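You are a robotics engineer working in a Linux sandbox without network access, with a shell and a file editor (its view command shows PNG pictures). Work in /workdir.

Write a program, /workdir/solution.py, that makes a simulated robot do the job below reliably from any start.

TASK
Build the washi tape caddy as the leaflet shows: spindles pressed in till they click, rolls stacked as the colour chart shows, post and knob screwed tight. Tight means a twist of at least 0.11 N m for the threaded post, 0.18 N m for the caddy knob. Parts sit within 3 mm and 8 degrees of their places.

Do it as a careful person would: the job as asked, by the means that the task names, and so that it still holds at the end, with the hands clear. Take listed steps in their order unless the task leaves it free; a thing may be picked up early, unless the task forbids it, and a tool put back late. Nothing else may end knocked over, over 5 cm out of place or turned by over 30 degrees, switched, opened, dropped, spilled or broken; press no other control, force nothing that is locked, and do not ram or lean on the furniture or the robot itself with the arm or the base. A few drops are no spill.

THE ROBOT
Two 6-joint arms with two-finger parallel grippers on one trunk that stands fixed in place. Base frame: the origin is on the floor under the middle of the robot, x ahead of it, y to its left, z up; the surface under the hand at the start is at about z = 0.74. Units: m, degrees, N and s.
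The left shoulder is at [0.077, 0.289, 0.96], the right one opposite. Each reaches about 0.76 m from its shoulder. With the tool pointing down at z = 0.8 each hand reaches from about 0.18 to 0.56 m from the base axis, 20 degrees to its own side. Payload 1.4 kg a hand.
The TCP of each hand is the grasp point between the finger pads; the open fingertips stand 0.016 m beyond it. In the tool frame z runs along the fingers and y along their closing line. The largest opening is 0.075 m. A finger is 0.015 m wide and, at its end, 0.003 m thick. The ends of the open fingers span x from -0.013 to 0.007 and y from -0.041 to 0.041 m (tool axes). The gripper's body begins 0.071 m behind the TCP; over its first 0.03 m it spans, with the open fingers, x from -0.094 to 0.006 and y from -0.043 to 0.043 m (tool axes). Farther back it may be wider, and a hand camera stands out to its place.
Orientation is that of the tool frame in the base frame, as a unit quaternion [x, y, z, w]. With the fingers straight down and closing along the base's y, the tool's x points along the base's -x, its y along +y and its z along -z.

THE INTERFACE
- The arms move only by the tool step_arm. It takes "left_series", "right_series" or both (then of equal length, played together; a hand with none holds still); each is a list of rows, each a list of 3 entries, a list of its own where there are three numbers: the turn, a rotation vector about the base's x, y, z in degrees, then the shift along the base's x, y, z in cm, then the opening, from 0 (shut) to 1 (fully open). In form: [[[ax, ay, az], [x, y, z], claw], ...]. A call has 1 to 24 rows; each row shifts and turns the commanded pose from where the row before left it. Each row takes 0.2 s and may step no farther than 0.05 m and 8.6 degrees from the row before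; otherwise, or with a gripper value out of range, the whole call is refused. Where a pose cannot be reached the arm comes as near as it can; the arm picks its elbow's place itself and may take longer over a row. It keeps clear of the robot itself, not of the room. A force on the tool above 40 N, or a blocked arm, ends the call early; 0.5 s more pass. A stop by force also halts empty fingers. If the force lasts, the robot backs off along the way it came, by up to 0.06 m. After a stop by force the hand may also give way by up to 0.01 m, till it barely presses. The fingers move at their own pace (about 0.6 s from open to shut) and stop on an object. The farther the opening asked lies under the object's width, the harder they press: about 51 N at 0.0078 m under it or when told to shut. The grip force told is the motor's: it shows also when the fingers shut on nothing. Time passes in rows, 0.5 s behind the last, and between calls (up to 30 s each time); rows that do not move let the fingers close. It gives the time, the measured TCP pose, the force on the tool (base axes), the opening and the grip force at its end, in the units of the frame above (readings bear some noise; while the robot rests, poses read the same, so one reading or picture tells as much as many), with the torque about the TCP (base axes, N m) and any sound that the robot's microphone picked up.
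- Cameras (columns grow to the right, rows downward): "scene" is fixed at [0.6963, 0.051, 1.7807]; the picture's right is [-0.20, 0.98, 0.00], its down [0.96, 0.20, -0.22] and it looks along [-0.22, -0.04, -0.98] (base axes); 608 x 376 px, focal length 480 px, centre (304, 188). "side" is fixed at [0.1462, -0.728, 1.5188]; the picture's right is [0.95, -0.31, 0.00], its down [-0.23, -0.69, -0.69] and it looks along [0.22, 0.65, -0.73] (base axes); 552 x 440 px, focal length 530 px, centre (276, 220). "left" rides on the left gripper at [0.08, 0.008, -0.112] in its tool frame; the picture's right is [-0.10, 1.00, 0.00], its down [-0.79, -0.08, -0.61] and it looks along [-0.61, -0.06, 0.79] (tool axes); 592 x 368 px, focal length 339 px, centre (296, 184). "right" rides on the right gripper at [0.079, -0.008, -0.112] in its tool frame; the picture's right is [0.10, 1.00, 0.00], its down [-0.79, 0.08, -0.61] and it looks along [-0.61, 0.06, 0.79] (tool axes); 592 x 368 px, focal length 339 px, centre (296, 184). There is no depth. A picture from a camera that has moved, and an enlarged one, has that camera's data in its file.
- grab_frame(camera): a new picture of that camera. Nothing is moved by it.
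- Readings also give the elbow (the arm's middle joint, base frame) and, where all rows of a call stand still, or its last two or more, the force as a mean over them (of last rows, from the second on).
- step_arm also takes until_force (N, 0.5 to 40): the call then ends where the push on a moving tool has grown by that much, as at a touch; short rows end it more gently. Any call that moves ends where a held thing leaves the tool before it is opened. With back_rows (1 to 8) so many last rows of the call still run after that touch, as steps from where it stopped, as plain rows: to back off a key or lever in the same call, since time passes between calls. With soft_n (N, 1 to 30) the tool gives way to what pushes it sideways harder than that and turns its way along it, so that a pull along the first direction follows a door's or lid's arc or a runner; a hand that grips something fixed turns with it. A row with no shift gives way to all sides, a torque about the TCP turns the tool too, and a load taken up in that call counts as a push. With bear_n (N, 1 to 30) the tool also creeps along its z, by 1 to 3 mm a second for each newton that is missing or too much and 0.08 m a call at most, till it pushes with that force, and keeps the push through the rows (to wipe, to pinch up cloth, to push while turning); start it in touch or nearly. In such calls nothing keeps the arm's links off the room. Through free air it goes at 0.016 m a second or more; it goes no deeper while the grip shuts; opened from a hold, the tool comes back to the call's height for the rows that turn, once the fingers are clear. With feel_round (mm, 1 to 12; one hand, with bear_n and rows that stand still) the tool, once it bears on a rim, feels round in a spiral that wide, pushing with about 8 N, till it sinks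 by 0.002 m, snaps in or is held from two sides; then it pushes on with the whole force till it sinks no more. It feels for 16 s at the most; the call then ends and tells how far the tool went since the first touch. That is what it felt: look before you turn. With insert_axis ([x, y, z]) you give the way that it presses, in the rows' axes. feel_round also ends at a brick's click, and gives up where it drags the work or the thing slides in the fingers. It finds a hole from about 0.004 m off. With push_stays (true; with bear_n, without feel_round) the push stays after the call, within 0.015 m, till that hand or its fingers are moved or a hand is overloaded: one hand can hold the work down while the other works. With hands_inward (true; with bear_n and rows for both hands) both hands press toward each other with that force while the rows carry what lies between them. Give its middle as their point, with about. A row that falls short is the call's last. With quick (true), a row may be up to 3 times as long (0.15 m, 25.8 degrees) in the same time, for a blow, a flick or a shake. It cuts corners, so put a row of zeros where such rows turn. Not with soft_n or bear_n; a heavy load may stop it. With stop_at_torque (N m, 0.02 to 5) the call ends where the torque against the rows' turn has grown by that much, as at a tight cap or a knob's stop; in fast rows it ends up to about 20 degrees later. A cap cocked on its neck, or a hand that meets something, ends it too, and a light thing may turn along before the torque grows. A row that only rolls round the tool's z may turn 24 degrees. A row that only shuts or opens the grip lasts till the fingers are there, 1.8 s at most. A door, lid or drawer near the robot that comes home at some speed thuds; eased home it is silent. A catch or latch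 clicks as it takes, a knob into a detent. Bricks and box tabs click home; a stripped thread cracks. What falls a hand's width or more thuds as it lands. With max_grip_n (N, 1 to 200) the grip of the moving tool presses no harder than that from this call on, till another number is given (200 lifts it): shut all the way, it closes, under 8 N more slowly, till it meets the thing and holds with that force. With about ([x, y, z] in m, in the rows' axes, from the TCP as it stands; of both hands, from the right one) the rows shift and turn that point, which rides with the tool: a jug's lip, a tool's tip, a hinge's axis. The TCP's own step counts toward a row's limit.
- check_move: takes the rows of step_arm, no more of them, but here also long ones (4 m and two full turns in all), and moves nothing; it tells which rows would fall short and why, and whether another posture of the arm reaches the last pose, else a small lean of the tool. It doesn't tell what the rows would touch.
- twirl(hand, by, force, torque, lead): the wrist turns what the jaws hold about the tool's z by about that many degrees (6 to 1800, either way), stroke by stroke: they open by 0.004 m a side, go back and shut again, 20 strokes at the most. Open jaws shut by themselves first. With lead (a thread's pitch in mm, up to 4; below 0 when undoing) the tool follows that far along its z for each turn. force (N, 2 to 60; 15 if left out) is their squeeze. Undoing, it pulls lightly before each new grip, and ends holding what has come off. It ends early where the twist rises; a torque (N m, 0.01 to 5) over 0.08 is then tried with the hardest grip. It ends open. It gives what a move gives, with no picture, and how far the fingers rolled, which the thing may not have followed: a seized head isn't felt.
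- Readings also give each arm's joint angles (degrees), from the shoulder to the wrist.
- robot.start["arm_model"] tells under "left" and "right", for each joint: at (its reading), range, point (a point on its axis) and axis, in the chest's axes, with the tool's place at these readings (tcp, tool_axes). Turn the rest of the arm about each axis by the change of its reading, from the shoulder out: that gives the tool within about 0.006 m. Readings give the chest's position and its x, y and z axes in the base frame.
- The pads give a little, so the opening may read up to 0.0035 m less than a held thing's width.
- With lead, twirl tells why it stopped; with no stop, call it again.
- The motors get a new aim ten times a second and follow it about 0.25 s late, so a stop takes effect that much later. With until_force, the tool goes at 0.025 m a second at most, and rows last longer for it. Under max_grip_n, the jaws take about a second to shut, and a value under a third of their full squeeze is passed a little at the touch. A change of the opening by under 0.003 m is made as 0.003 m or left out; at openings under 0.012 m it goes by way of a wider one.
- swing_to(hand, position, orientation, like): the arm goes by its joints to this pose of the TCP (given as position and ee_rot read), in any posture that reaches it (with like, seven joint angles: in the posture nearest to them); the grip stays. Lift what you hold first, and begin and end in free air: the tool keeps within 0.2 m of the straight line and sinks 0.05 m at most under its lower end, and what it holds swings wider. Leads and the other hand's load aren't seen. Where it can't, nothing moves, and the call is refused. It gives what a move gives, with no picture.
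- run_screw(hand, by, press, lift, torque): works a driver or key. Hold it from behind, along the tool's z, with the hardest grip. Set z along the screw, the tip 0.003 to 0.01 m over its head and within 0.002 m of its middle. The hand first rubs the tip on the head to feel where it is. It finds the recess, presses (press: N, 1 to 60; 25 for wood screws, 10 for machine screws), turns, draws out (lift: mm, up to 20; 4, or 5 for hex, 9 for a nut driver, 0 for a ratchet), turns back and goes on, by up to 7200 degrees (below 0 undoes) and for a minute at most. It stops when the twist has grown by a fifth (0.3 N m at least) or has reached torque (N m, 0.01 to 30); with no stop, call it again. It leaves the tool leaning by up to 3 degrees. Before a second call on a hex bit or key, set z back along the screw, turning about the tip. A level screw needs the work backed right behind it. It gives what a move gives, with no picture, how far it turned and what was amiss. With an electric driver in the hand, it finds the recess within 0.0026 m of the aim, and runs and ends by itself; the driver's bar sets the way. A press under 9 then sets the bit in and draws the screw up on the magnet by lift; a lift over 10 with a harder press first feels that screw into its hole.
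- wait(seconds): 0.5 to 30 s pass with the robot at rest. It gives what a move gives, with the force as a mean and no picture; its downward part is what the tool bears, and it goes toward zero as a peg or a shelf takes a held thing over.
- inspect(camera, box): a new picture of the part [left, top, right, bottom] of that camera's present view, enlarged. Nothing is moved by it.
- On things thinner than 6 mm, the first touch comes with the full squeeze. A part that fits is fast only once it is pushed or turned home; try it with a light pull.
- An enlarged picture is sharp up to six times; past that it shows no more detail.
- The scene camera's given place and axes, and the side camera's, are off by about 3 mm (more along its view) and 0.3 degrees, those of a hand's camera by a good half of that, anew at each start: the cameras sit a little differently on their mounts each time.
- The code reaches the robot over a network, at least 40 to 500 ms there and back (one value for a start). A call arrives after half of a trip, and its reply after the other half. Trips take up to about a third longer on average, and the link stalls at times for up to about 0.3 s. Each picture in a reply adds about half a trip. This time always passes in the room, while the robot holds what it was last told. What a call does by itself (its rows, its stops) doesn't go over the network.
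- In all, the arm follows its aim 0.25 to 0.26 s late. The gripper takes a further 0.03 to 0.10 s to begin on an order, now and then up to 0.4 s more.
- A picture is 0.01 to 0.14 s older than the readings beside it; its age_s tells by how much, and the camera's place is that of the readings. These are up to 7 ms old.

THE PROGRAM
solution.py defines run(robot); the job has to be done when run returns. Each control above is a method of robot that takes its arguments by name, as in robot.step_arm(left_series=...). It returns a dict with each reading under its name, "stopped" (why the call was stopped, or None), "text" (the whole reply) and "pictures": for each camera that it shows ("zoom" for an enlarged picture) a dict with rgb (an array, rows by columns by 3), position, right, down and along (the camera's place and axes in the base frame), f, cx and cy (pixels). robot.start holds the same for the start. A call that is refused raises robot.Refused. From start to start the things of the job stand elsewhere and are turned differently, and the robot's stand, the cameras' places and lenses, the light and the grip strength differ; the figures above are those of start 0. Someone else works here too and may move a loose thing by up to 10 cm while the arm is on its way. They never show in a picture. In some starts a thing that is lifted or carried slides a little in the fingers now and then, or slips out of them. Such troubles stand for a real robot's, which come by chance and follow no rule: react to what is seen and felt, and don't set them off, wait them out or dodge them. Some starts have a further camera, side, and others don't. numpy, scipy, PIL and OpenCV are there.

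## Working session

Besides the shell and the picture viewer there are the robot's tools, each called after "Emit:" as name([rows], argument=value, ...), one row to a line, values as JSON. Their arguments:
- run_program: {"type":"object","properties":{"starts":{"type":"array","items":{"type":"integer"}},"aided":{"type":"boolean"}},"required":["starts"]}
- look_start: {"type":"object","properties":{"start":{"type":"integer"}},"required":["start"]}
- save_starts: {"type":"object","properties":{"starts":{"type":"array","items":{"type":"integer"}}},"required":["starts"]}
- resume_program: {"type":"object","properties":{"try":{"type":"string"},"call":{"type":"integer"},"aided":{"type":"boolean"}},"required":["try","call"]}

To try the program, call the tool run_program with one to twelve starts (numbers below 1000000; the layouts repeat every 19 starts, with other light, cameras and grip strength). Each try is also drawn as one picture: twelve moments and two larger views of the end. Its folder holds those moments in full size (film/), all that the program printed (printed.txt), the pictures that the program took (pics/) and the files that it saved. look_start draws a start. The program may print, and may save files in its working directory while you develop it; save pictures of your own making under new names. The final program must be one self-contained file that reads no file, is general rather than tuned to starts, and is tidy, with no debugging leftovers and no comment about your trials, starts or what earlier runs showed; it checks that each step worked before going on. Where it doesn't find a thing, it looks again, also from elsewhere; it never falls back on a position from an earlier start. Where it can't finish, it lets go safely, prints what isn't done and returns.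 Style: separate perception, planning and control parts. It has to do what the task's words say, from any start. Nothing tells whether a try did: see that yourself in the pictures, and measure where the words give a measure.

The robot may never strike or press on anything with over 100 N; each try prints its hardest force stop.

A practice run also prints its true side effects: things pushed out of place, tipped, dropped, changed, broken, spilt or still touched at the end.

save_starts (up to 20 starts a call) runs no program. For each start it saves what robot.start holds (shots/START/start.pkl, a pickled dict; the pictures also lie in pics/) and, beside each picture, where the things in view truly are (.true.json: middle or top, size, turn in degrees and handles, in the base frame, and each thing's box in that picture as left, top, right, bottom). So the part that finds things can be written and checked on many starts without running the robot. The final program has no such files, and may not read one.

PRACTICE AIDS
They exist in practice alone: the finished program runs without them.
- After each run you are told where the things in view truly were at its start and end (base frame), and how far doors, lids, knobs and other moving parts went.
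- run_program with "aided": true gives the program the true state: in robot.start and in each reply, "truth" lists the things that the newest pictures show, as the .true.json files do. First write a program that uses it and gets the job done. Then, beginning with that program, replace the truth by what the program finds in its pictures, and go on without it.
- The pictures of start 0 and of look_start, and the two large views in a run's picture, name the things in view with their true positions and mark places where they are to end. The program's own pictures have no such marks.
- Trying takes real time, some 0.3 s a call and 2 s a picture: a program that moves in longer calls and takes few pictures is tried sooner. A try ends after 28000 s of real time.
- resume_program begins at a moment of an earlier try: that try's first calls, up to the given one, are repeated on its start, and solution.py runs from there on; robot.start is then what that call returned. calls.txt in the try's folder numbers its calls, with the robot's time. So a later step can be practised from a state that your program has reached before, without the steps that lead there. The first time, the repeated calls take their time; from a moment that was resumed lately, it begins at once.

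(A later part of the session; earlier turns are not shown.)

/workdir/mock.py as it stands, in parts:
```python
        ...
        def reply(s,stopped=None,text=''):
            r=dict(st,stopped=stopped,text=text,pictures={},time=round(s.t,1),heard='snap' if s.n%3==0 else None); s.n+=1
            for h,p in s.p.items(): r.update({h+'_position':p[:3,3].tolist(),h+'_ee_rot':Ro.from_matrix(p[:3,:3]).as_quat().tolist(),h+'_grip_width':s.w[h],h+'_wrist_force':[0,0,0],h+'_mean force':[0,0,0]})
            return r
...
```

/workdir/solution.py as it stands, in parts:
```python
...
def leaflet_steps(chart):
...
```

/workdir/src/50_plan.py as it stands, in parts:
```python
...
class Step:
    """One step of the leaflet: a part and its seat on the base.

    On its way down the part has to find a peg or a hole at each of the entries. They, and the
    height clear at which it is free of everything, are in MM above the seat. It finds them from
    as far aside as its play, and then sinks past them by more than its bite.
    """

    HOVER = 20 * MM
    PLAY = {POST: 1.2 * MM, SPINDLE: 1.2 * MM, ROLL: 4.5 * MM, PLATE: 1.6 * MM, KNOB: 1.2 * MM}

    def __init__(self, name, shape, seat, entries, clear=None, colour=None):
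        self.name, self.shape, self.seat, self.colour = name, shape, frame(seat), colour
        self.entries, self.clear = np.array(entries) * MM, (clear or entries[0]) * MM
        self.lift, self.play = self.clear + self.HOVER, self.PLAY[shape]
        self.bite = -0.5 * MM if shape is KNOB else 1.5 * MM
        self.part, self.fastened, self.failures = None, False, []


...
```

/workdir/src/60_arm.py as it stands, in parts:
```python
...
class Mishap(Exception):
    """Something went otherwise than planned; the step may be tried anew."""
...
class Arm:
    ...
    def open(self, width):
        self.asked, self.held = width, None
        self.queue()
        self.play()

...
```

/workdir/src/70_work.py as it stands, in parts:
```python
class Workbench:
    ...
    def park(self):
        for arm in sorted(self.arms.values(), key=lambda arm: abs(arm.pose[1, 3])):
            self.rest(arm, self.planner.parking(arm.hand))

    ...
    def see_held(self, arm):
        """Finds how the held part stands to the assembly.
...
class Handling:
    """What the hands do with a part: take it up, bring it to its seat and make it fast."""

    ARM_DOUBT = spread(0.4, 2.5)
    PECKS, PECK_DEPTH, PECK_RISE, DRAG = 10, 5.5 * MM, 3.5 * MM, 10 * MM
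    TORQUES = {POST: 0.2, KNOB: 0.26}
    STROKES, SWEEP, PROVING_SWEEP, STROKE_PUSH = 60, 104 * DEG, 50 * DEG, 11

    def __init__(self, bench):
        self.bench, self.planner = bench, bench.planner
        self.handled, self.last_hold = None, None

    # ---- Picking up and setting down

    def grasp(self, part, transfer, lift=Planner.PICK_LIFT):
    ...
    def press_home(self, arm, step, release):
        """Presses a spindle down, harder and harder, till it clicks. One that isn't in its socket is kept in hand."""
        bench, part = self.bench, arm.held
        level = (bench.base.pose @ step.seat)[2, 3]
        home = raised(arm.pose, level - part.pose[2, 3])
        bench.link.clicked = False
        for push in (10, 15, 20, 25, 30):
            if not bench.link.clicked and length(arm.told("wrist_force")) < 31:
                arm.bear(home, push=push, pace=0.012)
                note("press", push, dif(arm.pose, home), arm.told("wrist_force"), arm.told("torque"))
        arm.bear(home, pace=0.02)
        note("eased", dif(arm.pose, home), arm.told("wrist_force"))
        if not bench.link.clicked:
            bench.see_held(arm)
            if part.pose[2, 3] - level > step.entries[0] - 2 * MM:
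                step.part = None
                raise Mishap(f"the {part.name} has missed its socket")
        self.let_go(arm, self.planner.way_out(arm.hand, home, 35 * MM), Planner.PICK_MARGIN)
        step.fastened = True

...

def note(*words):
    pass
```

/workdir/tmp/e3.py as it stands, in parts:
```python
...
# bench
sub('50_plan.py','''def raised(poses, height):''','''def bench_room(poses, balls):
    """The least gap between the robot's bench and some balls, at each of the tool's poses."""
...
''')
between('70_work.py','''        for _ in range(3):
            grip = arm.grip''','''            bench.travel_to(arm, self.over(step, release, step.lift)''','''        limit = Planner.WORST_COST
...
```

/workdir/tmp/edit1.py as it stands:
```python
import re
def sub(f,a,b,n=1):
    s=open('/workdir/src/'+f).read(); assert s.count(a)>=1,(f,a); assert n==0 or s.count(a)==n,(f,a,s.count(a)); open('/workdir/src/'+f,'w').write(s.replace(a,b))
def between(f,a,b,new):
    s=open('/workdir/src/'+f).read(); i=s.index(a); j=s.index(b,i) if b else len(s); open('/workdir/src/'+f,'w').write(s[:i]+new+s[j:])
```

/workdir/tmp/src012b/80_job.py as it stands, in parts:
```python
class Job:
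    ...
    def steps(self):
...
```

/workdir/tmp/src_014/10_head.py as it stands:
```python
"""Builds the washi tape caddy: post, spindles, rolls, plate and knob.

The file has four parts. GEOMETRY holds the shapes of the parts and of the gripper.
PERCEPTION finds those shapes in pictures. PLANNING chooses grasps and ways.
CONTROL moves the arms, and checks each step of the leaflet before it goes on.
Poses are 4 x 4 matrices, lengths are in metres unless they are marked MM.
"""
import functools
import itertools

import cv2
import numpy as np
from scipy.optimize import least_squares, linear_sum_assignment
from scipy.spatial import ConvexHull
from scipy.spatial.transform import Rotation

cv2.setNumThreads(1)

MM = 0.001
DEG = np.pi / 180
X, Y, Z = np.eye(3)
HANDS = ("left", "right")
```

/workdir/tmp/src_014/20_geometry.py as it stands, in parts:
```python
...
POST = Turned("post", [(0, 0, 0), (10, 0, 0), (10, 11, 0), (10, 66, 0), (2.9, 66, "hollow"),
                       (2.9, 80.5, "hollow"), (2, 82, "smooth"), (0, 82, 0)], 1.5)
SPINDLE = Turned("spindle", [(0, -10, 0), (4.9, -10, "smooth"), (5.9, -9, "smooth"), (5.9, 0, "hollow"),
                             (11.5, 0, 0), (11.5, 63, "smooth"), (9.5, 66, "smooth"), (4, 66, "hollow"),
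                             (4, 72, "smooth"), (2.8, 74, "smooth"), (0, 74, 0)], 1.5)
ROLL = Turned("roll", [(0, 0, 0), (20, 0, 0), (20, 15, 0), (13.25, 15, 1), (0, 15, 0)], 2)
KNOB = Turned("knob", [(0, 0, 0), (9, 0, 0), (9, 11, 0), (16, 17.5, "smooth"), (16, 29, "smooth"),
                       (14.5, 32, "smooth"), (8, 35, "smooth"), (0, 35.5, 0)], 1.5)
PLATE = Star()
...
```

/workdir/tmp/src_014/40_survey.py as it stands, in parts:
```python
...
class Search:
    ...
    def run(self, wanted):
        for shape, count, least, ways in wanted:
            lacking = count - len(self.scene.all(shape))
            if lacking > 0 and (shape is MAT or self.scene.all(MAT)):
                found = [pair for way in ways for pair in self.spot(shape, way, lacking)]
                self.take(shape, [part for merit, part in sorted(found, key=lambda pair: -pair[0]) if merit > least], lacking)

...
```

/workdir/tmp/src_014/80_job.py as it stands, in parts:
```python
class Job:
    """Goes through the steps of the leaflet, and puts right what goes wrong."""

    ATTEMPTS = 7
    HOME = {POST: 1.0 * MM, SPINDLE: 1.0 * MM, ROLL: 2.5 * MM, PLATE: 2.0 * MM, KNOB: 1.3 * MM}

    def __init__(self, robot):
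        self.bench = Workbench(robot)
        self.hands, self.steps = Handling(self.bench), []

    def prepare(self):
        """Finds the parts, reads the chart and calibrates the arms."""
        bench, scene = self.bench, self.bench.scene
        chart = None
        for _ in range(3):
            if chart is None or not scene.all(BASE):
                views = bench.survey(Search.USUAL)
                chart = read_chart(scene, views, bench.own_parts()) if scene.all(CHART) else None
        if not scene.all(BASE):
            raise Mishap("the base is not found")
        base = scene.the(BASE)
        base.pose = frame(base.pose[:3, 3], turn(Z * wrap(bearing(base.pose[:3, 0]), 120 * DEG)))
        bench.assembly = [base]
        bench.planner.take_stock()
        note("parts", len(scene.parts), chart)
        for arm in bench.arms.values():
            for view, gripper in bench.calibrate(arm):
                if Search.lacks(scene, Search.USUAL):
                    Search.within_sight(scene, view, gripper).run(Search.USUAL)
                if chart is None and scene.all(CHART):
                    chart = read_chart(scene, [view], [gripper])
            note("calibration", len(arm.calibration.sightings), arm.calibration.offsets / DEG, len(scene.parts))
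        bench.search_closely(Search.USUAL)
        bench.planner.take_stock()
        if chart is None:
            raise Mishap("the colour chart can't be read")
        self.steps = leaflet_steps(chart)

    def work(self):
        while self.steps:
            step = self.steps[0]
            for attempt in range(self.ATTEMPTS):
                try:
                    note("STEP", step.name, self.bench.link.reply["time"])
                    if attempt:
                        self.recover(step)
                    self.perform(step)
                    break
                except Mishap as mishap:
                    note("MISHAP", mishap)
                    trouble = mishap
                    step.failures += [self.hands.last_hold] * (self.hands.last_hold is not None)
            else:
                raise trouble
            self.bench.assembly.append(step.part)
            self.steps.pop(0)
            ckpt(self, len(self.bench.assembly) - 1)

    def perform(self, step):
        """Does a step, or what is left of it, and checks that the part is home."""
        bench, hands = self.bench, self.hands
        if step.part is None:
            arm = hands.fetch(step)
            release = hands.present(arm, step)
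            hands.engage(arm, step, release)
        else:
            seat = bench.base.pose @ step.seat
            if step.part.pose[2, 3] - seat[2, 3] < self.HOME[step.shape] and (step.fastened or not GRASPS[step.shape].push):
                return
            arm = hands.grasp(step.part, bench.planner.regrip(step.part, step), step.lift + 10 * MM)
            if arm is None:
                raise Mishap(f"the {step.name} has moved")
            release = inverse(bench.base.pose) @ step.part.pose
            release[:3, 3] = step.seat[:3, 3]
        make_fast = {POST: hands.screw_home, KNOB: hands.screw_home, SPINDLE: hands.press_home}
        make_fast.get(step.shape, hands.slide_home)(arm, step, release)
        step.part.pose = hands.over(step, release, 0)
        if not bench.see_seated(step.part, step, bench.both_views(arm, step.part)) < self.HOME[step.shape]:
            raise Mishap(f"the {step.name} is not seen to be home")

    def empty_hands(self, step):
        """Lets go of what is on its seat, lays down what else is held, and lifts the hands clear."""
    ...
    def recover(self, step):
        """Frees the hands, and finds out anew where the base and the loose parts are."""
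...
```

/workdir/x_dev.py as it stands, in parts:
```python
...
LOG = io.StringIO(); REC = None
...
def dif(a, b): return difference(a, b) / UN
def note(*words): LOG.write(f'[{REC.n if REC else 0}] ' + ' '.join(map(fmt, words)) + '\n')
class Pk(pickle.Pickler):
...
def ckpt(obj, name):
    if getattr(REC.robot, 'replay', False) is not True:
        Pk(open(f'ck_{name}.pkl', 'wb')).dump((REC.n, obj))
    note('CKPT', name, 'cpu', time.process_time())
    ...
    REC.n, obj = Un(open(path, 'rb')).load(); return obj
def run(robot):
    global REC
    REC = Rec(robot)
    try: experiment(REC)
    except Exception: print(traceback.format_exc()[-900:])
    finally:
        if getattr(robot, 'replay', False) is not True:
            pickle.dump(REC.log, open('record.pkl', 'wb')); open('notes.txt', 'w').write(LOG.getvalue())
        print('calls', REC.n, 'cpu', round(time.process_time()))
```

```bash
cd /workdir/tmp; cat > e4.py <<'E'
from edit1 import *
sub('50_plan.py','''    as far aside as its play, and then sinks past them by more than its bite.
''','''    as far aside as its play, and then sinks past them by more than its bite. It counts as home
    where it is seen within the tolerance of its seat.
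''')
sub('50_plan.py','''PLATE: 1.6 * MM, KNOB: 1.2 * MM}
''','''PLATE: 1.6 * MM, KNOB: 1.2 * MM}
    TOLERANCE = {POST: 1.5 * MM, SPINDLE: 1.0 * MM, ROLL: 2.5 * MM, PLATE: 2.0 * MM, KNOB: 2.0 * MM}
''')
sub('50_plan.py','''        self.lift, self.play = self.clear + self.HOVER, self.PLAY[shape]''','''        self.lift, self.play, self.tolerance = self.clear + self.HOVER, self.PLAY[shape], self.TOLERANCE[shape]''')
sub('70_work.py','''        if not bench.link.clicked:
            bench.see_held(arm)
''','''        if bench.link.clicked:
            step.tolerance = Step.TOLERANCE[ROLL]
        else:
            bench.see_held(arm)
''')
sub('70_work.py','STROKE_PUSH = 60,','STROKE_PUSH = 80,')
between('70_work.py','''def note(''',None,'')
sub('80_job.py','''    HOME = {POST: 1.0 * MM, SPINDLE: 1.0 * MM, ROLL: 2.5 * MM, PLATE: 2.0 * MM, KNOB: 1.3 * MM}
''','')
sub('80_job.py','self.HOME[step.shape]','step.tolerance',2)
sub('80_job.py','''        self.hands, self.steps = Handling(self.bench), []
''','''        self.hands, self.steps = Handling(self.bench), None
        self.troubles = (Mishap, robot.Refused, ValueError, LookupError)
''')
between('80_job.py','''    def work(self):''','''    def perform(''','''    def work(self):
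        """Does the steps in their order; after a mishap it puts things right and tries the step again."""
        while self.steps:
            step = self.steps[0]
            for attempt in range(self.ATTEMPTS):
                try:
                    note("STEP", step.name, self.bench.link.reply["time"])
                    if attempt:
                        self.recover(step)
                    self.perform(step)
                    break
                except self.troubles as trouble:
                    note("MISHAP", trouble)
                    print(f"{step.name}: {trouble}")
                    step.failures += [self.hands.last_hold] * (self.hands.last_hold is not None)
            else:
                raise Mishap(f"the {step.name} has failed {self.ATTEMPTS} times")
            self.bench.assembly.append(step.part)
            self.steps.pop(0)
            ckpt(self, len(self.bench.assembly) - 1)

    def withdraw(self):
        """Leaves the hands empty and clear of the table, whatever state the work is in."""
        for _ in range(3):
            with contextlib.suppress(*self.troubles):
                if self.steps:
                    self.empty_hands(self.steps[0])
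                return self.bench.park()
        for arm in self.bench.arms.values():
            if arm.held:
                with contextlib.suppress(*self.troubles):
                    self.hands.lower_anywhere(arm)

''')
sub('10_head.py','import functools','import contextlib\nimport functools')
open('/workdir/src/90_run.py','w').write('''def run(robot):
    job = Job(robot)
    try:
        job.prepare()
        job.work()
    except job.troubles as trouble:
        print(f"Stopped: {trouble}.")
    job.withdraw()
    if job.steps is None:
        print("Not done: the whole caddy.")
    elif job.steps:
        print("Not done: " + ", ".join(step.name for step in job.steps) + ".")
    else:
        print("The caddy is built.")
''')
E
python e4.py; cd ..; tail -5 src/70_work.py | cat -A | cut -c1-60; python -c "import pyflakes; print('pyflakes')"; python -c "import pycodestyle; print('pcs')"
```

```text
        if arm.pose[2, 3] > poses[0, 2, 3] + 7 * MM:$
            raise Mishap(f"the hand has slipped up the {step
        return turned, bool(stopped)$
$
$Traceback (most recent call last):
  File "<string>", line 1, in <module>
    import pyflakes; print('pyflakes')
    ^^^^^^^^^^^^^^^
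ModuleNotFoundError: No module named 'pyflakes'
Traceback (most recent call last):
  File "<string>", line 1, in <module>
    import pycodestyle; print('pcs')
    ^^^^^^^^^^^^^^^^^^
ModuleNotFoundError: No module named 'pycodestyle'
```

```bash
cd /workdir/tmp; cat > e5.py <<'E'
from edit1 import *
between('80_job.py','''        for arm in self.bench.arms.values():
            if arm.held:
                with contextlib''','''    def perform(''','\n')
sub('80_job.py','''        self.steps = leaflet_steps(chart)
''','''        self.steps = leaflet_steps(chart)
        ckpt(self, 0)
''')
E
python e5.py; cd ..; sed -i 's/^def run(robot):$/_run = run\ndef run(robot):/' x_dev.py; cat > x_3.py <<'E'
class Finished(BaseException): pass
_recover = Job.recover
def recover(J, step):
    if LOG.getvalue().count('MISHAP') > 11: raise Finished
    import sys; _recover(J, step)
Job.recover = recover
_note = note
def note(*words):
    if words[0] == 'MISHAP' and not isinstance(words[1], Mishap): words += ('EXCEPTION', traceback.format_exc()[-700:])
    _note(*words)
def experiment(robot):
    try: _run(robot)
    except Finished: print('aborted')
    finally: print('t', robot.log[-1][2].get('time'), 'exceptions', LOG.getvalue().count('EXCEPTION'))
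E
cat > build.sh <<'E'
#!/bin/bash
# ./build.sh            final program (log lines stripped)
# ./build.sh x_3.py     program with the development harness
cd /workdir
if [ $# -gt 0 ]; then cat src/[0-9]*.py x_dev.py "$@" > solution.py
else cat src/[0-9]*.py | grep -Ev '^\s*(note|ckpt)\(' > solution.py; fi
E
sed -i 's/^def note(\*words): LOG/def note(*words): LOG/' x_dev.py; grep -n "note\b" devlib.py; echo 'def note(*a): pass' >> devlib.py
(timeout 575 python mock.py x_3.py 0 2 3 5 7 14 > tmp/m1.txt 2>&1 & timeout 575 python mock.py x_3.py 1 4 8 13 18 6 > tmp/m2.txt 2>&1; wait); cat tmp/m1.txt tmp/m2.txt | cut -c1-330
```

```text
The caddy is built.
t 923.8 exceptions 0
calls 562 cpu 28
0 sim 924 pics 202 calls 360 [] 18 relays 4
The caddy is built.
t 964.8 exceptions 0
calls 597 cpu 55
2 sim 965 pics 208 calls 389 [] 18 relays 4
The caddy is built.
t 853.6 exceptions 0
calls 533 cpu 76
3 sim 854 pics 202 calls 331 [] 18 relays 1
The caddy is built.
t 855.2 exceptions 0
calls 536 cpu 130
5 sim 855 pics 196 calls 340 [] 18 relays 1
The caddy is built.
t 843.0 exceptions 0
calls 525 cpu 149
7 sim 843 pics 199 calls 326 [] 18 relays 0
Traceback (most recent call last):
  File "/workdir/mock.py", line 61, in <module>
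    for i in sys.argv[2:]: mock(int(i),sys.argv[1].split(','),len(sys.argv)==3)
                           ~~~~^^^^^^^^^^^^^^^^^^^^^^^^^^^^^^^^^^^^^^^^^^^^^^^^
  File "/workdir/mock.py", line 7, in mock
    st=pickle.load(open(f'/workdir/shots/{i}/start.pkl','rb')); M=pickle.load(open('/workdir/tmp/maps.pkl','rb'))[i]
                                                                  ~~~~~~~~~~~~~~~~~~~~~~~~~~~~~~~~~~~~~~~~~~~~~~~^^^
KeyError: 14
The caddy is built.
t 855.4 exceptions 0
calls 534 cpu 27
1 sim 855 pics 200 calls 334 [] 18 relays 1
The caddy is built.
t 863.2 exceptions 0
calls 541 cpu 58
4 sim 863 pics 203 calls 338 [] 18 relays 1
The caddy is built.
t 877.2 exceptions 0
calls 553 cpu 86
8 sim 877 pics 203 calls 350 [] 18 relays 2
Traceback (most recent call last):
  File "/workdir/mock.py", line 61, in <module>
    for i in sys.argv[2:]: mock(int(i),sys.argv[1].split(','),len(sys.argv)==3)
                           ~~~~^^^^^^^^^^^^^^^^^^^^^^^^^^^^^^^^^^^^^^^^^^^^^^^^
  File "/workdir/mock.py", line 7, in mock
    st=pickle.load(open(f'/workdir/shots/{i}/start.pkl','rb')); M=pickle.load(open('/workdir/tmp/maps.pkl','rb'))[i]
                                                                  ~~~~~~~~~~~~~~~~~~~~~~~~~~~~~~~~~~~~~~~~~~~~~~~^^^
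KeyError: 13
```

```bash
cd /workdir; ./build.sh x_3.py; cp -r src tmp/src_016
```

```text
(no output)
```

Emit:
run_program(starts=[20,22,25,27,28,29,30,32,33,34,36,37])

```text
start 20: the program ran to its end; ended at 1389 s after 815 calls; force stops 0; side effects: none; picture: runs/016_start20/film.png
truly, at the start (base frame, m): black washi roll middle [0.415, 0.384, 0.756], turned -114.0 degrees; brown washi roll middle [0.247, -0.1, 0.747], turned 161.0 degrees; grey washi roll middle [0.429, -0.189, 0.756], turned -3.0 degrees; white washi roll middle [0.396, -0.31, 0.756], turned -56.0 degrees; red washi roll middle [0.459, 0.148, 0.756], turned -107.0 degrees; orange washi roll middle [0.38, 0.257, 0.756], turned -53.0 degrees; yellow washi roll middle [0.326, 0.321, 0.756], turned 99.0 degrees; pink washi roll middle [0.253, -0.201, 0.747], turned -5.0 degrees; purple washi roll middle [0.373, -0.104, 0.756], turned -96.0 degrees; blue washi roll middle [0.242, -0.29, 0.747], turned 40.0 degrees; teal washi roll middle [0.493, 0.264, 0.756], turned 128.0 degrees; green washi roll middle [0.313, 0.16, 0.756], turned -138.0 degrees; three-armed plate middle [0.539, -0.22, 0.761], turned -90.0 degrees; threaded post middle [0.56, -0.105, 0.79], turned 90.0 degrees; spindle middle [0.495, 0.316, 0.76], turned -87.0 degrees; spindle middle [0.315, 0.248, 0.76], turned -60.0 degrees
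truly, at the end (base frame, m): black washi roll middle [0.538, 0.026, 0.774], turned 168.0 degrees; brown washi roll middle [0.536, 0.027, 0.789], turned -143.0 degrees; grey washi roll middle [0.536, 0.027, 0.804], turned 8.0 degrees; white washi roll middle [0.536, 0.027, 0.819], turned -3.0 degrees; red washi roll middle [0.473, 0.069, 0.774], turned -58.0 degrees; yellow washi roll middle [0.472, 0.07, 0.804], turned 154.0 degrees; pink washi roll middle [0.472, 0.07, 0.819], turned -21.0 degrees; purple washi roll middle [0.467, -0.007, 0.774], turned 170.0 degrees; blue washi roll middle [0.466, -0.006, 0.789], turned 35.0 degrees; teal washi roll middle [0.466, -0.006, 0.804], turned 34.0 degrees; green washi roll middle [0.465, -0.006, 0.819], turned -129.0 degrees; three-armed plate middle [0.503, 0.029, 0.837], turned -95.0 degrees; threaded post middle [0.492, 0.029, 0.808], turned 105.0 degrees; spindle middle [0.537, 0.025, 0.799], turned 39.0 degrees; spindle middle [0.466, -0.007, 0.799], turned -169.0 degrees; spindle middle [0.473, 0.07, 0.799], turned 68.0 degrees
left spindle: the spindle does not go on
left spindle: the spindle does not go on
The caddy is built.
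t 1389.2 exceptions 0
calls 815 cpu 248

start 22: the program ran to its end; ended at 1251 s after 621 calls; force stops 0; side effects: none; picture: runs/016_start22/film.png
truly, at the start (base frame, m): black washi roll middle [0.411, 0.182, 0.756], turned 148.0 degrees; brown washi roll middle [0.44, 0.074, 0.756], turned 99.0 degrees; grey washi roll middle [0.306, -0.442, 0.747], turned -55.0 degrees; white washi roll middle [0.5, -0.441, 0.753], turned -166.0 degrees; red washi roll middle [0.339, 0.068, 0.753], turned 77.0 degrees; orange washi roll middle [0.338, 0.139, 0.753], turned 171.0 degrees; yellow washi roll middle [0.538, 0.225, 0.756], turned 179.0 degrees; pink washi roll middle [0.29, -0.271, 0.747], turned 89.0 degrees; purple washi roll middle [0.29, -0.169, 0.747], turned 57.0 degrees; blue washi roll middle [0.289, -0.051, 0.747], turned 59.0 degrees; teal washi roll middle [0.553, 0.088, 0.756], turned -85.0 degrees; green washi roll middle [0.291, 0.226, 0.747], turned 87.0 degrees; three-armed plate middle [0.589, -0.32, 0.761], turned -90.0 degrees; threaded post middle [0.61, -0.205, 0.79], turned 90.0 degrees; spindle middle [0.444, 0.273, 0.76], turned -6.0 degrees; spindle middle [0.501, 0.128, 0.76], turned -115.0 degrees
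truly, at the end (base frame, m): black washi roll middle [0.596, -0.067, 0.774], turned 124.0 degrees; brown washi roll middle [0.596, -0.066, 0.789], turned 125.0 degrees; grey washi roll middle [0.597, -0.065, 0.804], turned 61.0 degrees; white washi roll middle [0.596, -0.066, 0.819], turned -60.0 degrees; red washi roll middle [0.527, -0.034, 0.774], turned -139.0 degrees; orange washi roll middle [0.527, -0.034, 0.789], turned -12.0 degrees; yellow washi roll middle [0.527, -0.034, 0.804], turned -175.0 degrees; pink washi roll middle [0.527, -0.033, 0.819], turned 156.0 degrees; purple washi roll middle [0.534, -0.112, 0.774], turned 32.0 degrees; blue washi roll middle [0.534, -0.11, 0.789], turned -15.0 degrees; teal washi roll middle [0.534, -0.11, 0.804], turned -1.0 degrees; green washi roll middle [0.534, -0.111, 0.819], turned 111.0 degrees; three-armed plate middle [0.563, -0.069, 0.837], turned -85.0 degrees; threaded post middle [0.551, -0.07, 0.808], turned 115.0 degrees; spindle middle [0.596, -0.066, 0.799], turned 137.0 degrees; spindle middle [0.533, -0.111, 0.799], turned 121.0 degrees
The caddy is built.
t 1250.8 exceptions 0
calls 621 cpu 162

start 25: the program ran to its end; ended at 1274 s after 633 calls; force stops 0; side effects: none; picture: runs/016_start25/film.png
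truly, at the start (base frame, m): black washi roll middle [0.615, 0.277, 0.756], turned -50.0 degrees; brown washi roll middle [0.304, -0.251, 0.747], turned 29.0 degrees; grey washi roll middle [0.456, -0.218, 0.756], turned 7.0 degrees; white washi roll middle [0.498, -0.39, 0.756], turned -157.0 degrees; red washi roll middle [0.409, 0.064, 0.756], turned 9.0 degrees; orange washi roll middle [0.293, 0.05, 0.747], turned 66.0 degrees; yellow washi roll middle [0.535, 0.211, 0.756], turned 130.0 degrees; pink washi roll middle [0.356, -0.184, 0.756], turned 90.0 degrees; purple washi roll middle [0.442, -0.278, 0.756], turned 83.0 degrees; blue washi roll middle [0.388, -0.4, 0.756], turned 77.0 degrees; teal washi roll middle [0.312, 0.165, 0.747], turned 84.0 degrees; green washi roll middle [0.514, 0.042, 0.756], turned 154.0 degrees; three-armed plate middle [0.589, -0.32, 0.761], turned -90.0 degrees; threaded post middle [0.61, -0.205, 0.79], turned 90.0 degrees; spindle middle [0.502, 0.273, 0.76], turned -158.0 degrees; spindle middle [0.571, 0.111, 0.76], turned 2.0 degrees
truly, at the end (base frame, m): black washi roll middle [0.59, -0.062, 0.774], turned 152.0 degrees; brown washi roll middle [0.591, -0.062, 0.789], turned 102.0 degrees; grey washi roll middle [0.591, -0.063, 0.804], turned 50.0 degrees; white washi roll middle [0.591, -0.063, 0.819], turned -125.0 degrees; red washi roll middle [0.522, -0.027, 0.774], turned 1.0 degrees; orange washi roll middle [0.522, -0.028, 0.789], turned -12.0 degrees; yellow washi roll middle [0.522, -0.027, 0.804], turned 83.0 degrees; pink washi roll middle [0.522, -0.027, 0.819], turned 97.0 degrees; purple washi roll middle [0.526, -0.105, 0.774], turned 15.0 degrees; teal washi roll middle [0.526, -0.105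, 0.804], turned 81.0 degrees; green washi roll middle [0.526, -0.105, 0.819], turned -94.0 degrees; three-armed plate middle [0.556, -0.065, 0.837], turned -87.0 degrees; threaded post middle [0.544, -0.065, 0.808], turned 113.0 degrees; spindle middle [0.589, -0.063, 0.799], turned 101.0 degrees; spindle middle [0.524, -0.105, 0.799], turned 109.0 degrees; spindle middle [0.52, -0.027, 0.799], turned 143.0 degrees
The caddy is built.
t 1273.7 exceptions 0
calls 633 cpu 166

start 27: the program ran to its end; ended at 1109 s after 519 calls; force stops 0; side effects: none; picture: runs/016_start27/film.png
truly, at the start (base frame, m): black washi roll middle [0.665, 0.294, 0.755], turned -124.0 degrees; brown washi roll middle [0.535, -0.198, 0.756], turned 149.0 degrees; grey washi roll middle [0.358, -0.277, 0.747], turned 175.0 degrees; white washi roll middle [0.484, -0.427, 0.756], turned -7.0 degrees; red washi roll middle [0.587, 0.064, 0.756], turned -165.0 degrees; orange washi roll middle [0.363, -0.036, 0.747], turned 7.0 degrees; yellow washi roll middle [0.488, 0.282, 0.756], turned -24.0 degrees; pink washi roll middle [0.362, -0.124, 0.747], turned 134.0 degrees; purple washi roll middle [0.467, -0.222, 0.756], turned -159.0 degrees; blue washi roll middle [0.386, -0.35, 0.753], turned -99.0 degrees; teal washi roll middle [0.507, 0.049, 0.756], turned 149.0 degrees; green washi roll middle [0.344, 0.042, 0.747], turned -49.0 degrees; three-armed plate middle [0.639, -0.32, 0.761], turned -90.0 degrees; threaded post middle [0.66, -0.205, 0.79], turned 90.0 degrees; spindle middle [0.547, 0.223, 0.76], turned -2.0 degrees; spindle middle [0.572, 0.16, 0.76], turned -133.0 degrees
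truly, at the end (base frame, m): black washi roll middle [0.665, 0.295, 0.755], turned -123.0 degrees; brown washi roll middle [0.535, -0.198, 0.756], turned 149.0 degrees; grey washi roll middle [0.358, -0.277, 0.747], turned 175.0 degrees; white washi roll middle [0.484, -0.427, 0.756], turned -7.0 degrees; red washi roll middle [0.587, 0.064, 0.756], turned -165.0 degrees; orange washi roll middle [0.363, -0.036, 0.747], turned 7.0 degrees; yellow washi roll middle [0.488, 0.282, 0.756], turned -24.0 degrees; pink washi roll middle [0.362, -0.124, 0.747], turned 134.0 degrees; purple washi roll middle [0.467, -0.222, 0.756], turned -159.0 degrees; blue washi roll middle [0.386, -0.35, 0.753], turned -99.0 degrees; teal washi roll middle [0.507, 0.049, 0.756], turned 149.0 degrees; green washi roll middle [0.344, 0.042, 0.747], turned -49.0 degrees; three-armed plate middle [0.639, -0.32, 0.761], turned -90.0 degrees; threaded post middle [0.602, -0.069, 0.808], turned 102.0 degrees; spindle middle [0.578, -0.031, 0.799], turned 23.0 degrees; spindle middle [0.461, -0.024, 0.76], turned 30.0 degrees
right spindle: the spindle is not where it was
right spindle: the spindle does not go on
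right spindle: no hand can get at the spindle
right spindle: the right spindle is not found
right spindle: no hand can get at the spindle
right spindle: the fingers did not close on the spindle
right spindle: no hand can get at the spindle
Stopped: the right spindle has failed 7 times.
Not done: right spindle, black roll, brown roll, grey roll, white roll, red roll, orange roll, yellow roll, pink roll, purple roll, blue roll, teal roll, green roll, plate, knob.
t 1108.9 exceptions 0
calls 519 cpu 307

start 28: the program ran to its end; ended at 948 s after 436 calls; force stops 0; side effects: none; picture: runs/016_start28/film.png
truly, at the start (base frame, m): black washi roll middle [0.511, 0.31, 0.756], turned -40.0 degrees; brown washi roll middle [0.201, 0.092, 0.747], turned 104.0 degrees; grey washi roll middle [0.214, -0.074, 0.747], turned 79.0 degrees; white washi roll middle [0.323, -0.378, 0.756], turned -102.0 degrees; red washi roll middle [0.232, 0.308, 0.752], turned -88.0 degrees; orange washi roll middle [0.295, 0.188, 0.756], turned -35.0 degrees; yellow washi roll middle [0.431, 0.244, 0.756], turned -50.0 degrees; pink washi roll middle [0.191, -0.267, 0.747], turned 139.0 degrees; purple washi roll middle [0.336, -0.261, 0.756], turned 152.0 degrees; blue washi roll middle [0.18, -0.175, 0.747], turned -8.0 degrees; teal washi roll middle [0.327, 0.091, 0.756], turned -54.0 degrees; green washi roll middle [0.423, 0.139, 0.756], turned -163.0 degrees; three-armed plate middle [0.489, -0.27, 0.761], turned -90.0 degrees; threaded post middle [0.51, -0.155, 0.79], turned 90.0 degrees; spindle middle [0.436, 0.419, 0.752], turned 93.0 degrees; spindle middle [0.234, 0.198, 0.757], turned 142.0 degrees
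truly, at the end (base frame, m): black washi roll middle [0.486, -0.021, 0.774], turned -49.0 degrees; brown washi roll middle [0.485, -0.019, 0.789], turned -175.0 degrees; grey washi roll middle [0.483, -0.021, 0.804], turned -2.0 degrees; white washi roll middle [0.484, -0.019, 0.819], turned 20.0 degrees; red washi roll middle [0.416, 0.017, 0.774], turned -6.0 degrees; orange washi roll middle [0.416, 0.018, 0.789], turned 16.0 degrees; yellow washi roll middle [0.417, 0.018, 0.804], turned 1.0 degrees; pink washi roll middle [0.417, 0.019, 0.819], turned 79.0 degrees; purple washi roll middle [0.416, -0.059, 0.774], turned 62.0 degrees; blue washi roll middle [0.18, -0.175, 0.747], turned -8.0 degrees; teal washi roll middle [0.327, 0.091, 0.756], turned -54.0 degrees; green washi roll middle [0.423, 0.14, 0.756], turned -163.0 degrees; three-armed plate middle [0.489, -0.27, 0.761], turned -90.0 degrees; threaded post middle [0.439, -0.021, 0.808], turned 111.0 degrees; spindle middle [0.417, 0.018, 0.799], turned 56.0 degrees; spindle middle [0.417, -0.06, 0.799], turned 130.0 degrees
blue roll: the blue roll is not where it was
blue roll: the left arm was stopped: out of reach
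blue roll: the left arm was stopped: out of reach
blue roll: the left arm was stopped: out of reach
blue roll: the left arm was stopped: out of reach
blue roll: the left arm was stopped: out of reach
blue roll: the left arm was stopped: out of reach
Stopped: the blue roll has failed 7 times.
Not done: blue roll, teal roll, green roll, plate, knob.
t 948.0 exceptions 0
calls 436 cpu 139

start 29: the program ran to its end; ended at 1148 s after 644 calls; force stops 0; side effects: none; picture: runs/016_start29/film.png
truly, at the start (base frame, m): black washi roll middle [0.402, 0.28, 0.756], turned -91.0 degrees; brown washi roll middle [0.433, -0.227, 0.756], turned -45.0 degrees; grey washi roll middle [0.367, -0.283, 0.756], turned 67.0 degrees; white washi roll middle [0.404, -0.38, 0.756], turned -11.0 degrees; red washi roll middle [0.251, -0.021, 0.747], turned 176.0 degrees; orange washi roll middle [0.311, 0.122, 0.756], turned 8.0 degrees; yellow washi roll middle [0.519, 0.25, 0.756], turned 88.0 degrees; pink washi roll middle [0.243, -0.348, 0.747], turned 57.0 degrees; purple washi roll middle [0.273, -0.099, 0.747], turned 137.0 degrees; blue washi roll middle [0.348, -0.443, 0.753], turned -100.0 degrees; teal washi roll middle [0.253, 0.221, 0.747], turned 111.0 degrees; green washi roll middle [0.237, 0.082, 0.747], turned -34.0 degrees; three-armed plate middle [0.539, -0.32, 0.761], turned -90.0 degrees; threaded post middle [0.56, -0.205, 0.79], turned 90.0 degrees; spindle middle [0.342, 0.269, 0.76], turned 5.0 degrees; spindle middle [0.468, 0.076, 0.76], turned -17.0 degrees
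truly, at the end (base frame, m): black washi roll middle [0.536, -0.071, 0.774], turned -150.0 degrees; brown washi roll middle [0.535, -0.068, 0.789], turned 5.0 degrees; grey washi roll middle [0.535, -0.069, 0.804], turned 137.0 degrees; white washi roll middle [0.536, -0.069, 0.819], turned 53.0 degrees; red washi roll middle [0.469, -0.03, 0.774], turned -5.0 degrees; orange washi roll middle [0.469, -0.029, 0.789], turned -13.0 degrees; yellow washi roll middle [0.47, -0.029, 0.804], turned 56.0 degrees; pink washi roll middle [0.47, -0.029, 0.819], turned 75.0 degrees; purple washi roll middle [0.467, -0.106, 0.774], turned 35.0 degrees; blue washi roll middle [0.468, -0.106, 0.789], turned -81.0 degrees; teal washi roll middle [0.467, -0.106, 0.804], turned 135.0 degrees; green washi roll middle [0.468, -0.107, 0.819], turned 161.0 degrees; three-armed plate middle [0.501, -0.069, 0.837], turned -91.0 degrees; threaded post middle [0.49, -0.069, 0.808], turned 110.0 degrees; spindle middle [0.535, -0.07, 0.799], turned -80.0 degrees; spindle middle [0.466, -0.107, 0.799], turned 70.0 degrees
yellow roll: the yellow roll is not where it was
The caddy is built.
t 1148.2 exceptions 0
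calls 644 cpu 184

start 30: the program ran to its end; ended at 1420 s after 737 calls; force stops 0; side effects: none; picture: runs/016_start30/film.png
truly, at the start (base frame, m): black washi roll middle [0.628, 0.263, 0.756], turned -41.0 degrees; brown washi roll middle [0.294, -0.209, 0.747], turned 160.0 degrees; grey washi roll middle [0.438, -0.184, 0.756], turned -178.0 degrees; white washi roll middle [0.518, -0.44, 0.753], turned 159.0 degrees; red washi roll middle [0.513, 0.128, 0.756], turned -14.0 degrees; orange washi roll middle [0.32, 0.066, 0.747], turned -101.0 degrees; yellow washi roll middle [0.484, 0.228, 0.756], turned 29.0 degrees; pink washi roll middle [0.401, -0.439, 0.754], turned -161.0 degrees; purple washi roll middle [0.318, -0.295, 0.747], turned 155.0 degrees; blue washi roll middle [0.391, -0.302, 0.756], turned -22.0 degrees; teal washi roll middle [0.328, 0.303, 0.747], turned 124.0 degrees; green washi roll middle [0.408, 0.056, 0.756], turned 99.0 degrees; three-armed plate middle [0.589, -0.32, 0.761], turned -90.0 degrees; threaded post middle [0.61, -0.205, 0.79], turned 90.0 degrees; spindle middle [0.543, 0.203, 0.76], turned -82.0 degrees; spindle middle [0.605, 0.026, 0.76], turned -23.0 degrees
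truly, at the end (base frame, m): black washi roll middle [0.589, -0.073, 0.774], turned 169.0 degrees; brown washi roll middle [0.587, -0.074, 0.789], turned 60.0 degrees; grey washi roll middle [0.588, -0.071, 0.804], turned 103.0 degrees; white washi roll middle [0.587, -0.072, 0.819], turned -81.0 degrees; red washi roll middle [0.521, -0.035, 0.774], turned 40.0 degrees; orange washi roll middle [0.521, -0.036, 0.789], turned -161.0 degrees; yellow washi roll middle [0.52, -0.036, 0.804], turned 69.0 degrees; pink washi roll middle [0.519, -0.037, 0.819], turned 12.0 degrees; purple washi roll middle [0.524, -0.112, 0.774], turned 96.0 degrees; blue washi roll middle [0.523, -0.112, 0.789], turned -31.0 degrees; teal washi roll middle [0.521, -0.113, 0.804], turned 137.0 degrees; green washi roll middle [0.523, -0.112, 0.819], turned 69.0 degrees; three-armed plate middle [0.555, -0.074, 0.837], turned -88.0 degrees; threaded post middle [0.544, -0.074, 0.808], turned 112.0 degrees; spindle middle [0.589, -0.072, 0.799], turned -170.0 degrees; spindle middle [0.522, -0.113, 0.799], turned 93.0 degrees
left spindle: the spindle does not go on
The caddy is built.
t 1419.8 exceptions 0
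calls 737 cpu 234

start 32: the program ran to its end; ended at 2017 s after 909 calls; force stops 1, the hardest at 40 N; side effects: none; picture: runs/016_start32/film.png
truly, at the start (base frame, m): black washi roll middle [0.481, 0.362, 0.756], turned -93.0 degrees; brown washi roll middle [0.19, -0.177, 0.747], turned -70.0 degrees; grey washi roll middle [0.191, -0.101, 0.747], turned 67.0 degrees; white washi roll middle [0.321, -0.285, 0.756], turned -85.0 degrees; red washi roll middle [0.187, 0.174, 0.747], turned 66.0 degrees; orange washi roll middle [0.333, 0.149, 0.756], turned -56.0 degrees; yellow washi roll middle [0.417, 0.369, 0.756], turned -13.0 degrees; pink washi roll middle [0.38, -0.175, 0.756], turned 78.0 degrees; purple washi roll middle [0.449, -0.094, 0.756], turned -130.0 degrees; blue washi roll middle [0.244, -0.248, 0.755], turned 24.0 degrees; teal washi roll middle [0.19, 0.105, 0.747], turned 35.0 degrees; green washi roll middle [0.193, 0.39, 0.747], turned -26.0 degrees; three-armed plate middle [0.489, -0.22, 0.761], turned -90.0 degrees; threaded post middle [0.51, -0.105, 0.79], turned 90.0 degrees; spindle middle [0.34, 0.301, 0.76], turned 36.0 degrees; spindle middle [0.208, 0.263, 0.751], turned 67.0 degrees
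truly, at the end (base frame, m): black washi roll middle [0.488, 0.049, 0.774], turned -88.0 degrees; brown washi roll middle [0.484, 0.051, 0.789], turned -13.0 degrees; grey washi roll middle [0.483, 0.056, 0.804], turned 123.0 degrees; white washi roll middle [0.484, 0.056, 0.819], turned 12.0 degrees; red washi roll middle [0.42, 0.091, 0.774], turned 80.0 degrees; orange washi roll middle [0.422, 0.093, 0.789], turned 102.0 degrees; yellow washi roll middle [0.421, 0.093, 0.804], turned 124.0 degrees; pink washi roll middle [0.422, 0.092, 0.819], turned -97.0 degrees; purple washi roll middle [0.417, 0.015, 0.774], turned -135.0 degrees; blue washi roll middle [0.418, 0.015, 0.789], turned 17.0 degrees; teal washi roll middle [0.417, 0.015, 0.804], turned -24.0 degrees; green washi roll middle [0.417, 0.015, 0.819], turned 51.0 degrees; three-armed plate middle [0.453, 0.051, 0.837], turned -92.0 degrees; threaded post middle [0.442, 0.051, 0.808], turned 108.0 degrees; spindle middle [0.418, 0.013, 0.799], turned 117.0 degrees; spindle middle [0.207, 0.255, 0.751], turned -22.0 degrees
back spindle: the back spindle is not seen to be home
back spindle: the back spindle is not seen to be home
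back spindle: the back spindle is not seen to be home
back spindle: the back spindle is not seen to be home
right spindle: the left arm was stopped: stopped in row 1 (left hand): the force on the tool passed its limit at 40 N (the readings are from after the stop); the commanded pose is now the measured one
right spindle: the fingers did not close on the spindle
right spindle: the right spindle is not found
red roll: the red roll is not where it was
The caddy is built.
t 2016.6 exceptions 0
calls 909 cpu 387

start 33: the program ran to its end; ended at 1134 s after 686 calls; force stops 0; side effects: caddy top is still touched; picture: runs/016_start33/film.png
truly, at the start (base frame, m): black washi roll middle [0.369, 0.204, 0.756], turned 66.0 degrees; brown washi roll middle [0.5, -0.325, 0.756], turned -82.0 degrees; grey washi roll middle [0.507, -0.238, 0.756], turned 157.0 degrees; white washi roll middle [0.421, -0.47, 0.756], turned 149.0 degrees; red washi roll middle [0.559, 0.126, 0.756], turned -163.0 degrees; orange washi roll middle [0.482, 0.018, 0.756], turned -95.0 degrees; yellow washi roll middle [0.532, 0.205, 0.756], turned 10.0 degrees; pink washi roll middle [0.292, -0.201, 0.747], turned 137.0 degrees; purple washi roll middle [0.287, -0.463, 0.747], turned 8.0 degrees; blue washi roll middle [0.308, -0.38, 0.747], turned -74.0 degrees; teal washi roll middle [0.297, -0.105, 0.747], turned 114.0 degrees; green washi roll middle [0.307, 0.034, 0.747], turned -51.0 degrees; three-armed plate middle [0.589, -0.37, 0.761], turned -90.0 degrees; threaded post middle [0.61, -0.255, 0.79], turned 90.0 degrees; spindle middle [0.629, 0.224, 0.76], turned -19.0 degrees; spindle middle [0.404, 0.031, 0.76], turned -4.0 degrees
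truly, at the end (base frame, m): black washi roll middle [0.586, -0.119, 0.774], turned 12.0 degrees; brown washi roll middle [0.586, -0.12, 0.789], turned -128.0 degrees; grey washi roll middle [0.585, -0.12, 0.804], turned 131.0 degrees; white washi roll middle [0.585, -0.12, 0.819], turned -133.0 degrees; red washi roll middle [0.522, -0.078, 0.774], turned 103.0 degrees; orange washi roll middle [0.524, -0.075, 0.789], turned -113.0 degrees; yellow washi roll middle [0.522, -0.078, 0.804], turned -85.0 degrees; pink washi roll middle [0.524, -0.076, 0.819], turned -44.0 degrees; purple washi roll middle [0.516, -0.153, 0.774], turned 14.0 degrees; blue washi roll middle [0.516, -0.153, 0.789], turned -35.0 degrees; teal washi roll middle [0.515, -0.153, 0.804], turned 131.0 degrees; green washi roll middle [0.516, -0.153, 0.819], turned -107.0 degrees; three-armed plate middle [0.556, -0.119, 0.913], turned -94.0 degrees; threaded post middle [0.542, -0.117, 0.808], turned 100.0 degrees; spindle middle [0.516, -0.152, 0.801], turned -115.0 degrees; spindle middle [0.587, -0.12, 0.799], turned -134.0 degrees
right spindle: the right spindle is not seen to be home
black roll: the black roll is not where it was
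blue roll: the blue roll does not go on
teal roll: the teal roll does not go on
plate: the plate does not go on
plate: the plate can't be laid down
plate: the plate can't be laid down
plate: the plate can't be laid down
plate: the plate can't be laid down
plate: the plate can't be laid down
plate: the plate can't be laid down
Stopped: the plate has failed 7 times.
Not done: plate, knob.
t 1134.2 exceptions 0
calls 686 cpu 217

start 34: the program ran to its end; ended at 1158 s after 635 calls; force stops 0; side effects: none; picture: runs/016_start34/film.png
truly, at the start (base frame, m): black washi roll middle [0.272, 0.456, 0.752], turned -107.0 degrees; brown washi roll middle [0.387, -0.122, 0.756], turned 46.0 degrees; grey washi roll middle [0.487, -0.271, 0.756], turned 5.0 degrees; white washi roll middle [0.384, -0.274, 0.756], turned 18.0 degrees; red washi roll middle [0.202, 0.172, 0.747], turned -19.0 degrees; orange washi roll middle [0.434, 0.277, 0.756], turned -164.0 degrees; yellow washi roll middle [0.45, 0.452, 0.753], turned 130.0 degrees; pink washi roll middle [0.207, -0.185, 0.747], turned 6.0 degrees; purple washi roll middle [0.205, -0.01, 0.747], turned 40.0 degrees; blue washi roll middle [0.271, -0.072, 0.756], turned 172.0 degrees; teal washi roll middle [0.192, 0.095, 0.747], turned 76.0 degrees; green washi roll middle [0.32, 0.296, 0.756], turned 87.0 degrees; three-armed plate middle [0.489, -0.17, 0.761], turned -90.0 degrees; threaded post middle [0.51, -0.055, 0.79], turned 90.0 degrees; spindle middle [0.51, 0.35, 0.793], turned 90.0 degrees; spindle middle [0.26, 0.271, 0.76], turned 42.0 degrees
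truly, at the end (base frame, m): black washi roll middle [0.489, 0.069, 0.774], turned 142.0 degrees; brown washi roll middle [0.488, 0.069, 0.789], turned 61.0 degrees; grey washi roll middle [0.489, 0.069, 0.804], turned 53.0 degrees; white washi roll middle [0.489, 0.069, 0.819], turned 58.0 degrees; red washi roll middle [0.423, 0.11, 0.774], turned 31.0 degrees; orange washi roll middle [0.424, 0.111, 0.789], turned -166.0 degrees; yellow washi roll middle [0.423, 0.11, 0.804], turned 108.0 degrees; pink washi roll middle [0.422, 0.111, 0.819], turned 47.0 degrees; purple washi roll middle [0.42, 0.035, 0.774], turned -133.0 degrees; blue washi roll middle [0.419, 0.032, 0.789], turned 172.0 degrees; teal washi roll middle [0.42, 0.033, 0.804], turned 24.0 degrees; green washi roll middle [0.42, 0.033, 0.819], turned -146.0 degrees; three-armed plate middle [0.455, 0.071, 0.837], turned -92.0 degrees; threaded post middle [0.443, 0.072, 0.808], turned 68.0 degrees; spindle middle [0.488, 0.071, 0.799], turned -33.0 degrees; spindle middle [0.42, 0.034, 0.799], turned -121.0 degrees
The caddy is built.
t 1157.6 exceptions 0
calls 635 cpu 175

start 36: the program ran to its end; ended at 1151 s after 635 calls; force stops 0; side effects: none; picture: runs/016_start36/film.png
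truly, at the start (base frame, m): black washi roll middle [0.371, 0.251, 0.756], turned -95.0 degrees; brown washi roll middle [0.338, -0.356, 0.753], turned -62.0 degrees; grey washi roll middle [0.31, -0.121, 0.747], turned -150.0 degrees; white washi roll middle [0.489, -0.345, 0.756], turned -64.0 degrees; red washi roll middle [0.406, 0.117, 0.756], turned 65.0 degrees; orange washi roll middle [0.531, 0.113, 0.756], turned -75.0 degrees; yellow washi roll middle [0.503, 0.327, 0.756], turned 9.0 degrees; pink washi roll middle [0.395, -0.155, 0.756], turned 59.0 degrees; purple washi roll middle [0.404, -0.279, 0.756], turned 31.0 degrees; blue washi roll middle [0.313, -0.23, 0.747], turned -124.0 degrees; teal washi roll middle [0.292, 0.151, 0.747], turned 41.0 degrees; green washi roll middle [0.48, 0.207, 0.756], turned -60.0 degrees; three-armed plate middle [0.589, -0.27, 0.761], turned -90.0 degrees; threaded post middle [0.61, -0.155, 0.79], turned 90.0 degrees; spindle middle [0.617, 0.289, 0.761], turned -102.0 degrees; spindle middle [0.561, 0.21, 0.761], turned -3.0 degrees
truly, at the end (base frame, m): black washi roll middle [0.587, -0.012, 0.774], turned -2.0 degrees; brown washi roll middle [0.588, -0.011, 0.789], turned -60.0 degrees; grey washi roll middle [0.589, -0.013, 0.804], turned 132.0 degrees; white washi roll middle [0.589, -0.013, 0.819], turned -53.0 degrees; red washi roll middle [0.519, 0.023, 0.774], turned 27.0 degrees; orange washi roll middle [0.521, 0.022, 0.789], turned -101.0 degrees; yellow washi roll middle [0.519, 0.023, 0.804], turned -59.0 degrees; pink washi roll middle [0.52, 0.022, 0.819], turned 52.0 degrees; purple washi roll middle [0.524, -0.054, 0.774], turned 93.0 degrees; blue washi roll middle [0.524, -0.053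, 0.789], turned -26.0 degrees; teal washi roll middle [0.524, -0.053, 0.804], turned 23.0 degrees; green washi roll middle [0.524, -0.055, 0.819], turned -78.0 degrees; three-armed plate middle [0.555, -0.014, 0.837], turned -88.0 degrees; threaded post middle [0.543, -0.014, 0.808], turned 113.0 degrees; spindle middle [0.522, -0.054, 0.799], turned 167.0 degrees; spindle middle [0.588, -0.013, 0.799], turned -150.0 degrees
black roll: the black roll is not seen to be home
The caddy is built.
t 1151.1 exceptions 0
calls 635 cpu 180

start 37: the program ran to its end; ended at 1415 s after 861 calls; force stops 0; side effects: caddy top is still touched; picture: runs/016_start37/film.png
truly, at the start (base frame, m): black washi roll middle [0.26, 0.278, 0.756], turned 107.0 degrees; brown washi roll middle [0.423, -0.198, 0.756], turned -159.0 degrees; grey washi roll middle [0.26, -0.44, 0.753], turned 30.0 degrees; white washi roll middle [0.399, -0.378, 0.756], turned 76.0 degrees; red washi roll middle [0.202, 0.089, 0.747], turned -7.0 degrees; orange washi roll middle [0.431, 0.134, 0.756], turned 135.0 degrees; yellow washi roll middle [0.436, 0.234, 0.756], turned -67.0 degrees; pink washi roll middle [0.333, -0.182, 0.756], turned -114.0 degrees; purple washi roll middle [0.217, -0.259, 0.747], turned -124.0 degrees; blue washi roll middle [0.321, -0.261, 0.756], turned 100.0 degrees; teal washi roll middle [0.201, 0.189, 0.747], turned 45.0 degrees; green washi roll middle [0.31, 0.063, 0.756], turned 3.0 degrees; three-armed plate middle [0.489, -0.32, 0.761], turned -90.0 degrees; threaded post middle [0.51, -0.205, 0.79], turned 90.0 degrees; spindle middle [0.355, 0.275, 0.76], turned -115.0 degrees; spindle middle [0.452, 0.066, 0.76], turned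 -80.0 degrees
truly, at the end (base frame, m): black washi roll middle [0.524, -0.066, 0.774], turned 48.0 degrees; brown washi roll middle [0.523, -0.065, 0.789], turned 178.0 degrees; grey washi roll middle [0.523, -0.065, 0.804], turned 140.0 degrees; white washi roll middle [0.523, -0.066, 0.819], turned 104.0 degrees; red washi roll middle [0.452, -0.03, 0.774], turned 8.0 degrees; orange washi roll middle [0.453, -0.031, 0.789], turned 150.0 degrees; yellow washi roll middle [0.452, -0.031, 0.804], turned -40.0 degrees; pink washi roll middle [0.454, -0.031, 0.819], turned 173.0 degrees; purple washi roll middle [0.459, -0.112, 0.774], turned -138.0 degrees; blue washi roll middle [0.459, -0.112, 0.789], turned 15.0 degrees; teal washi roll middle [0.46, -0.111, 0.804], turned 1.0 degrees; green washi roll middle [0.46, -0.111, 0.819], turned -31.0 degrees; three-armed plate middle [0.475, -0.06, 0.909], turned 33.0 degrees; threaded post middle [0.478, -0.07, 0.808], turned 114.0 degrees; spindle middle [0.46, -0.111, 0.799], turned 161.0 degrees; spindle middle [0.523, -0.065, 0.799], turned -115.0 degrees
left spindle: the left spindle is not seen to be home
left spindle: the left spindle is not seen to be home
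left spindle: the left spindle is not seen to be home
red roll: the red roll does not go on
plate: the plate does not go on
plate: the plate does not go on
plate: the plate does not go on
plate: the plate does not go on
plate: the plate can't be laid down
plate: the plate can't be laid down
plate: the plate can't be laid down
Stopped: the plate has failed 7 times.
Not done: plate, knob.
t 1415.3 exceptions 0
calls 861 cpu 288
```

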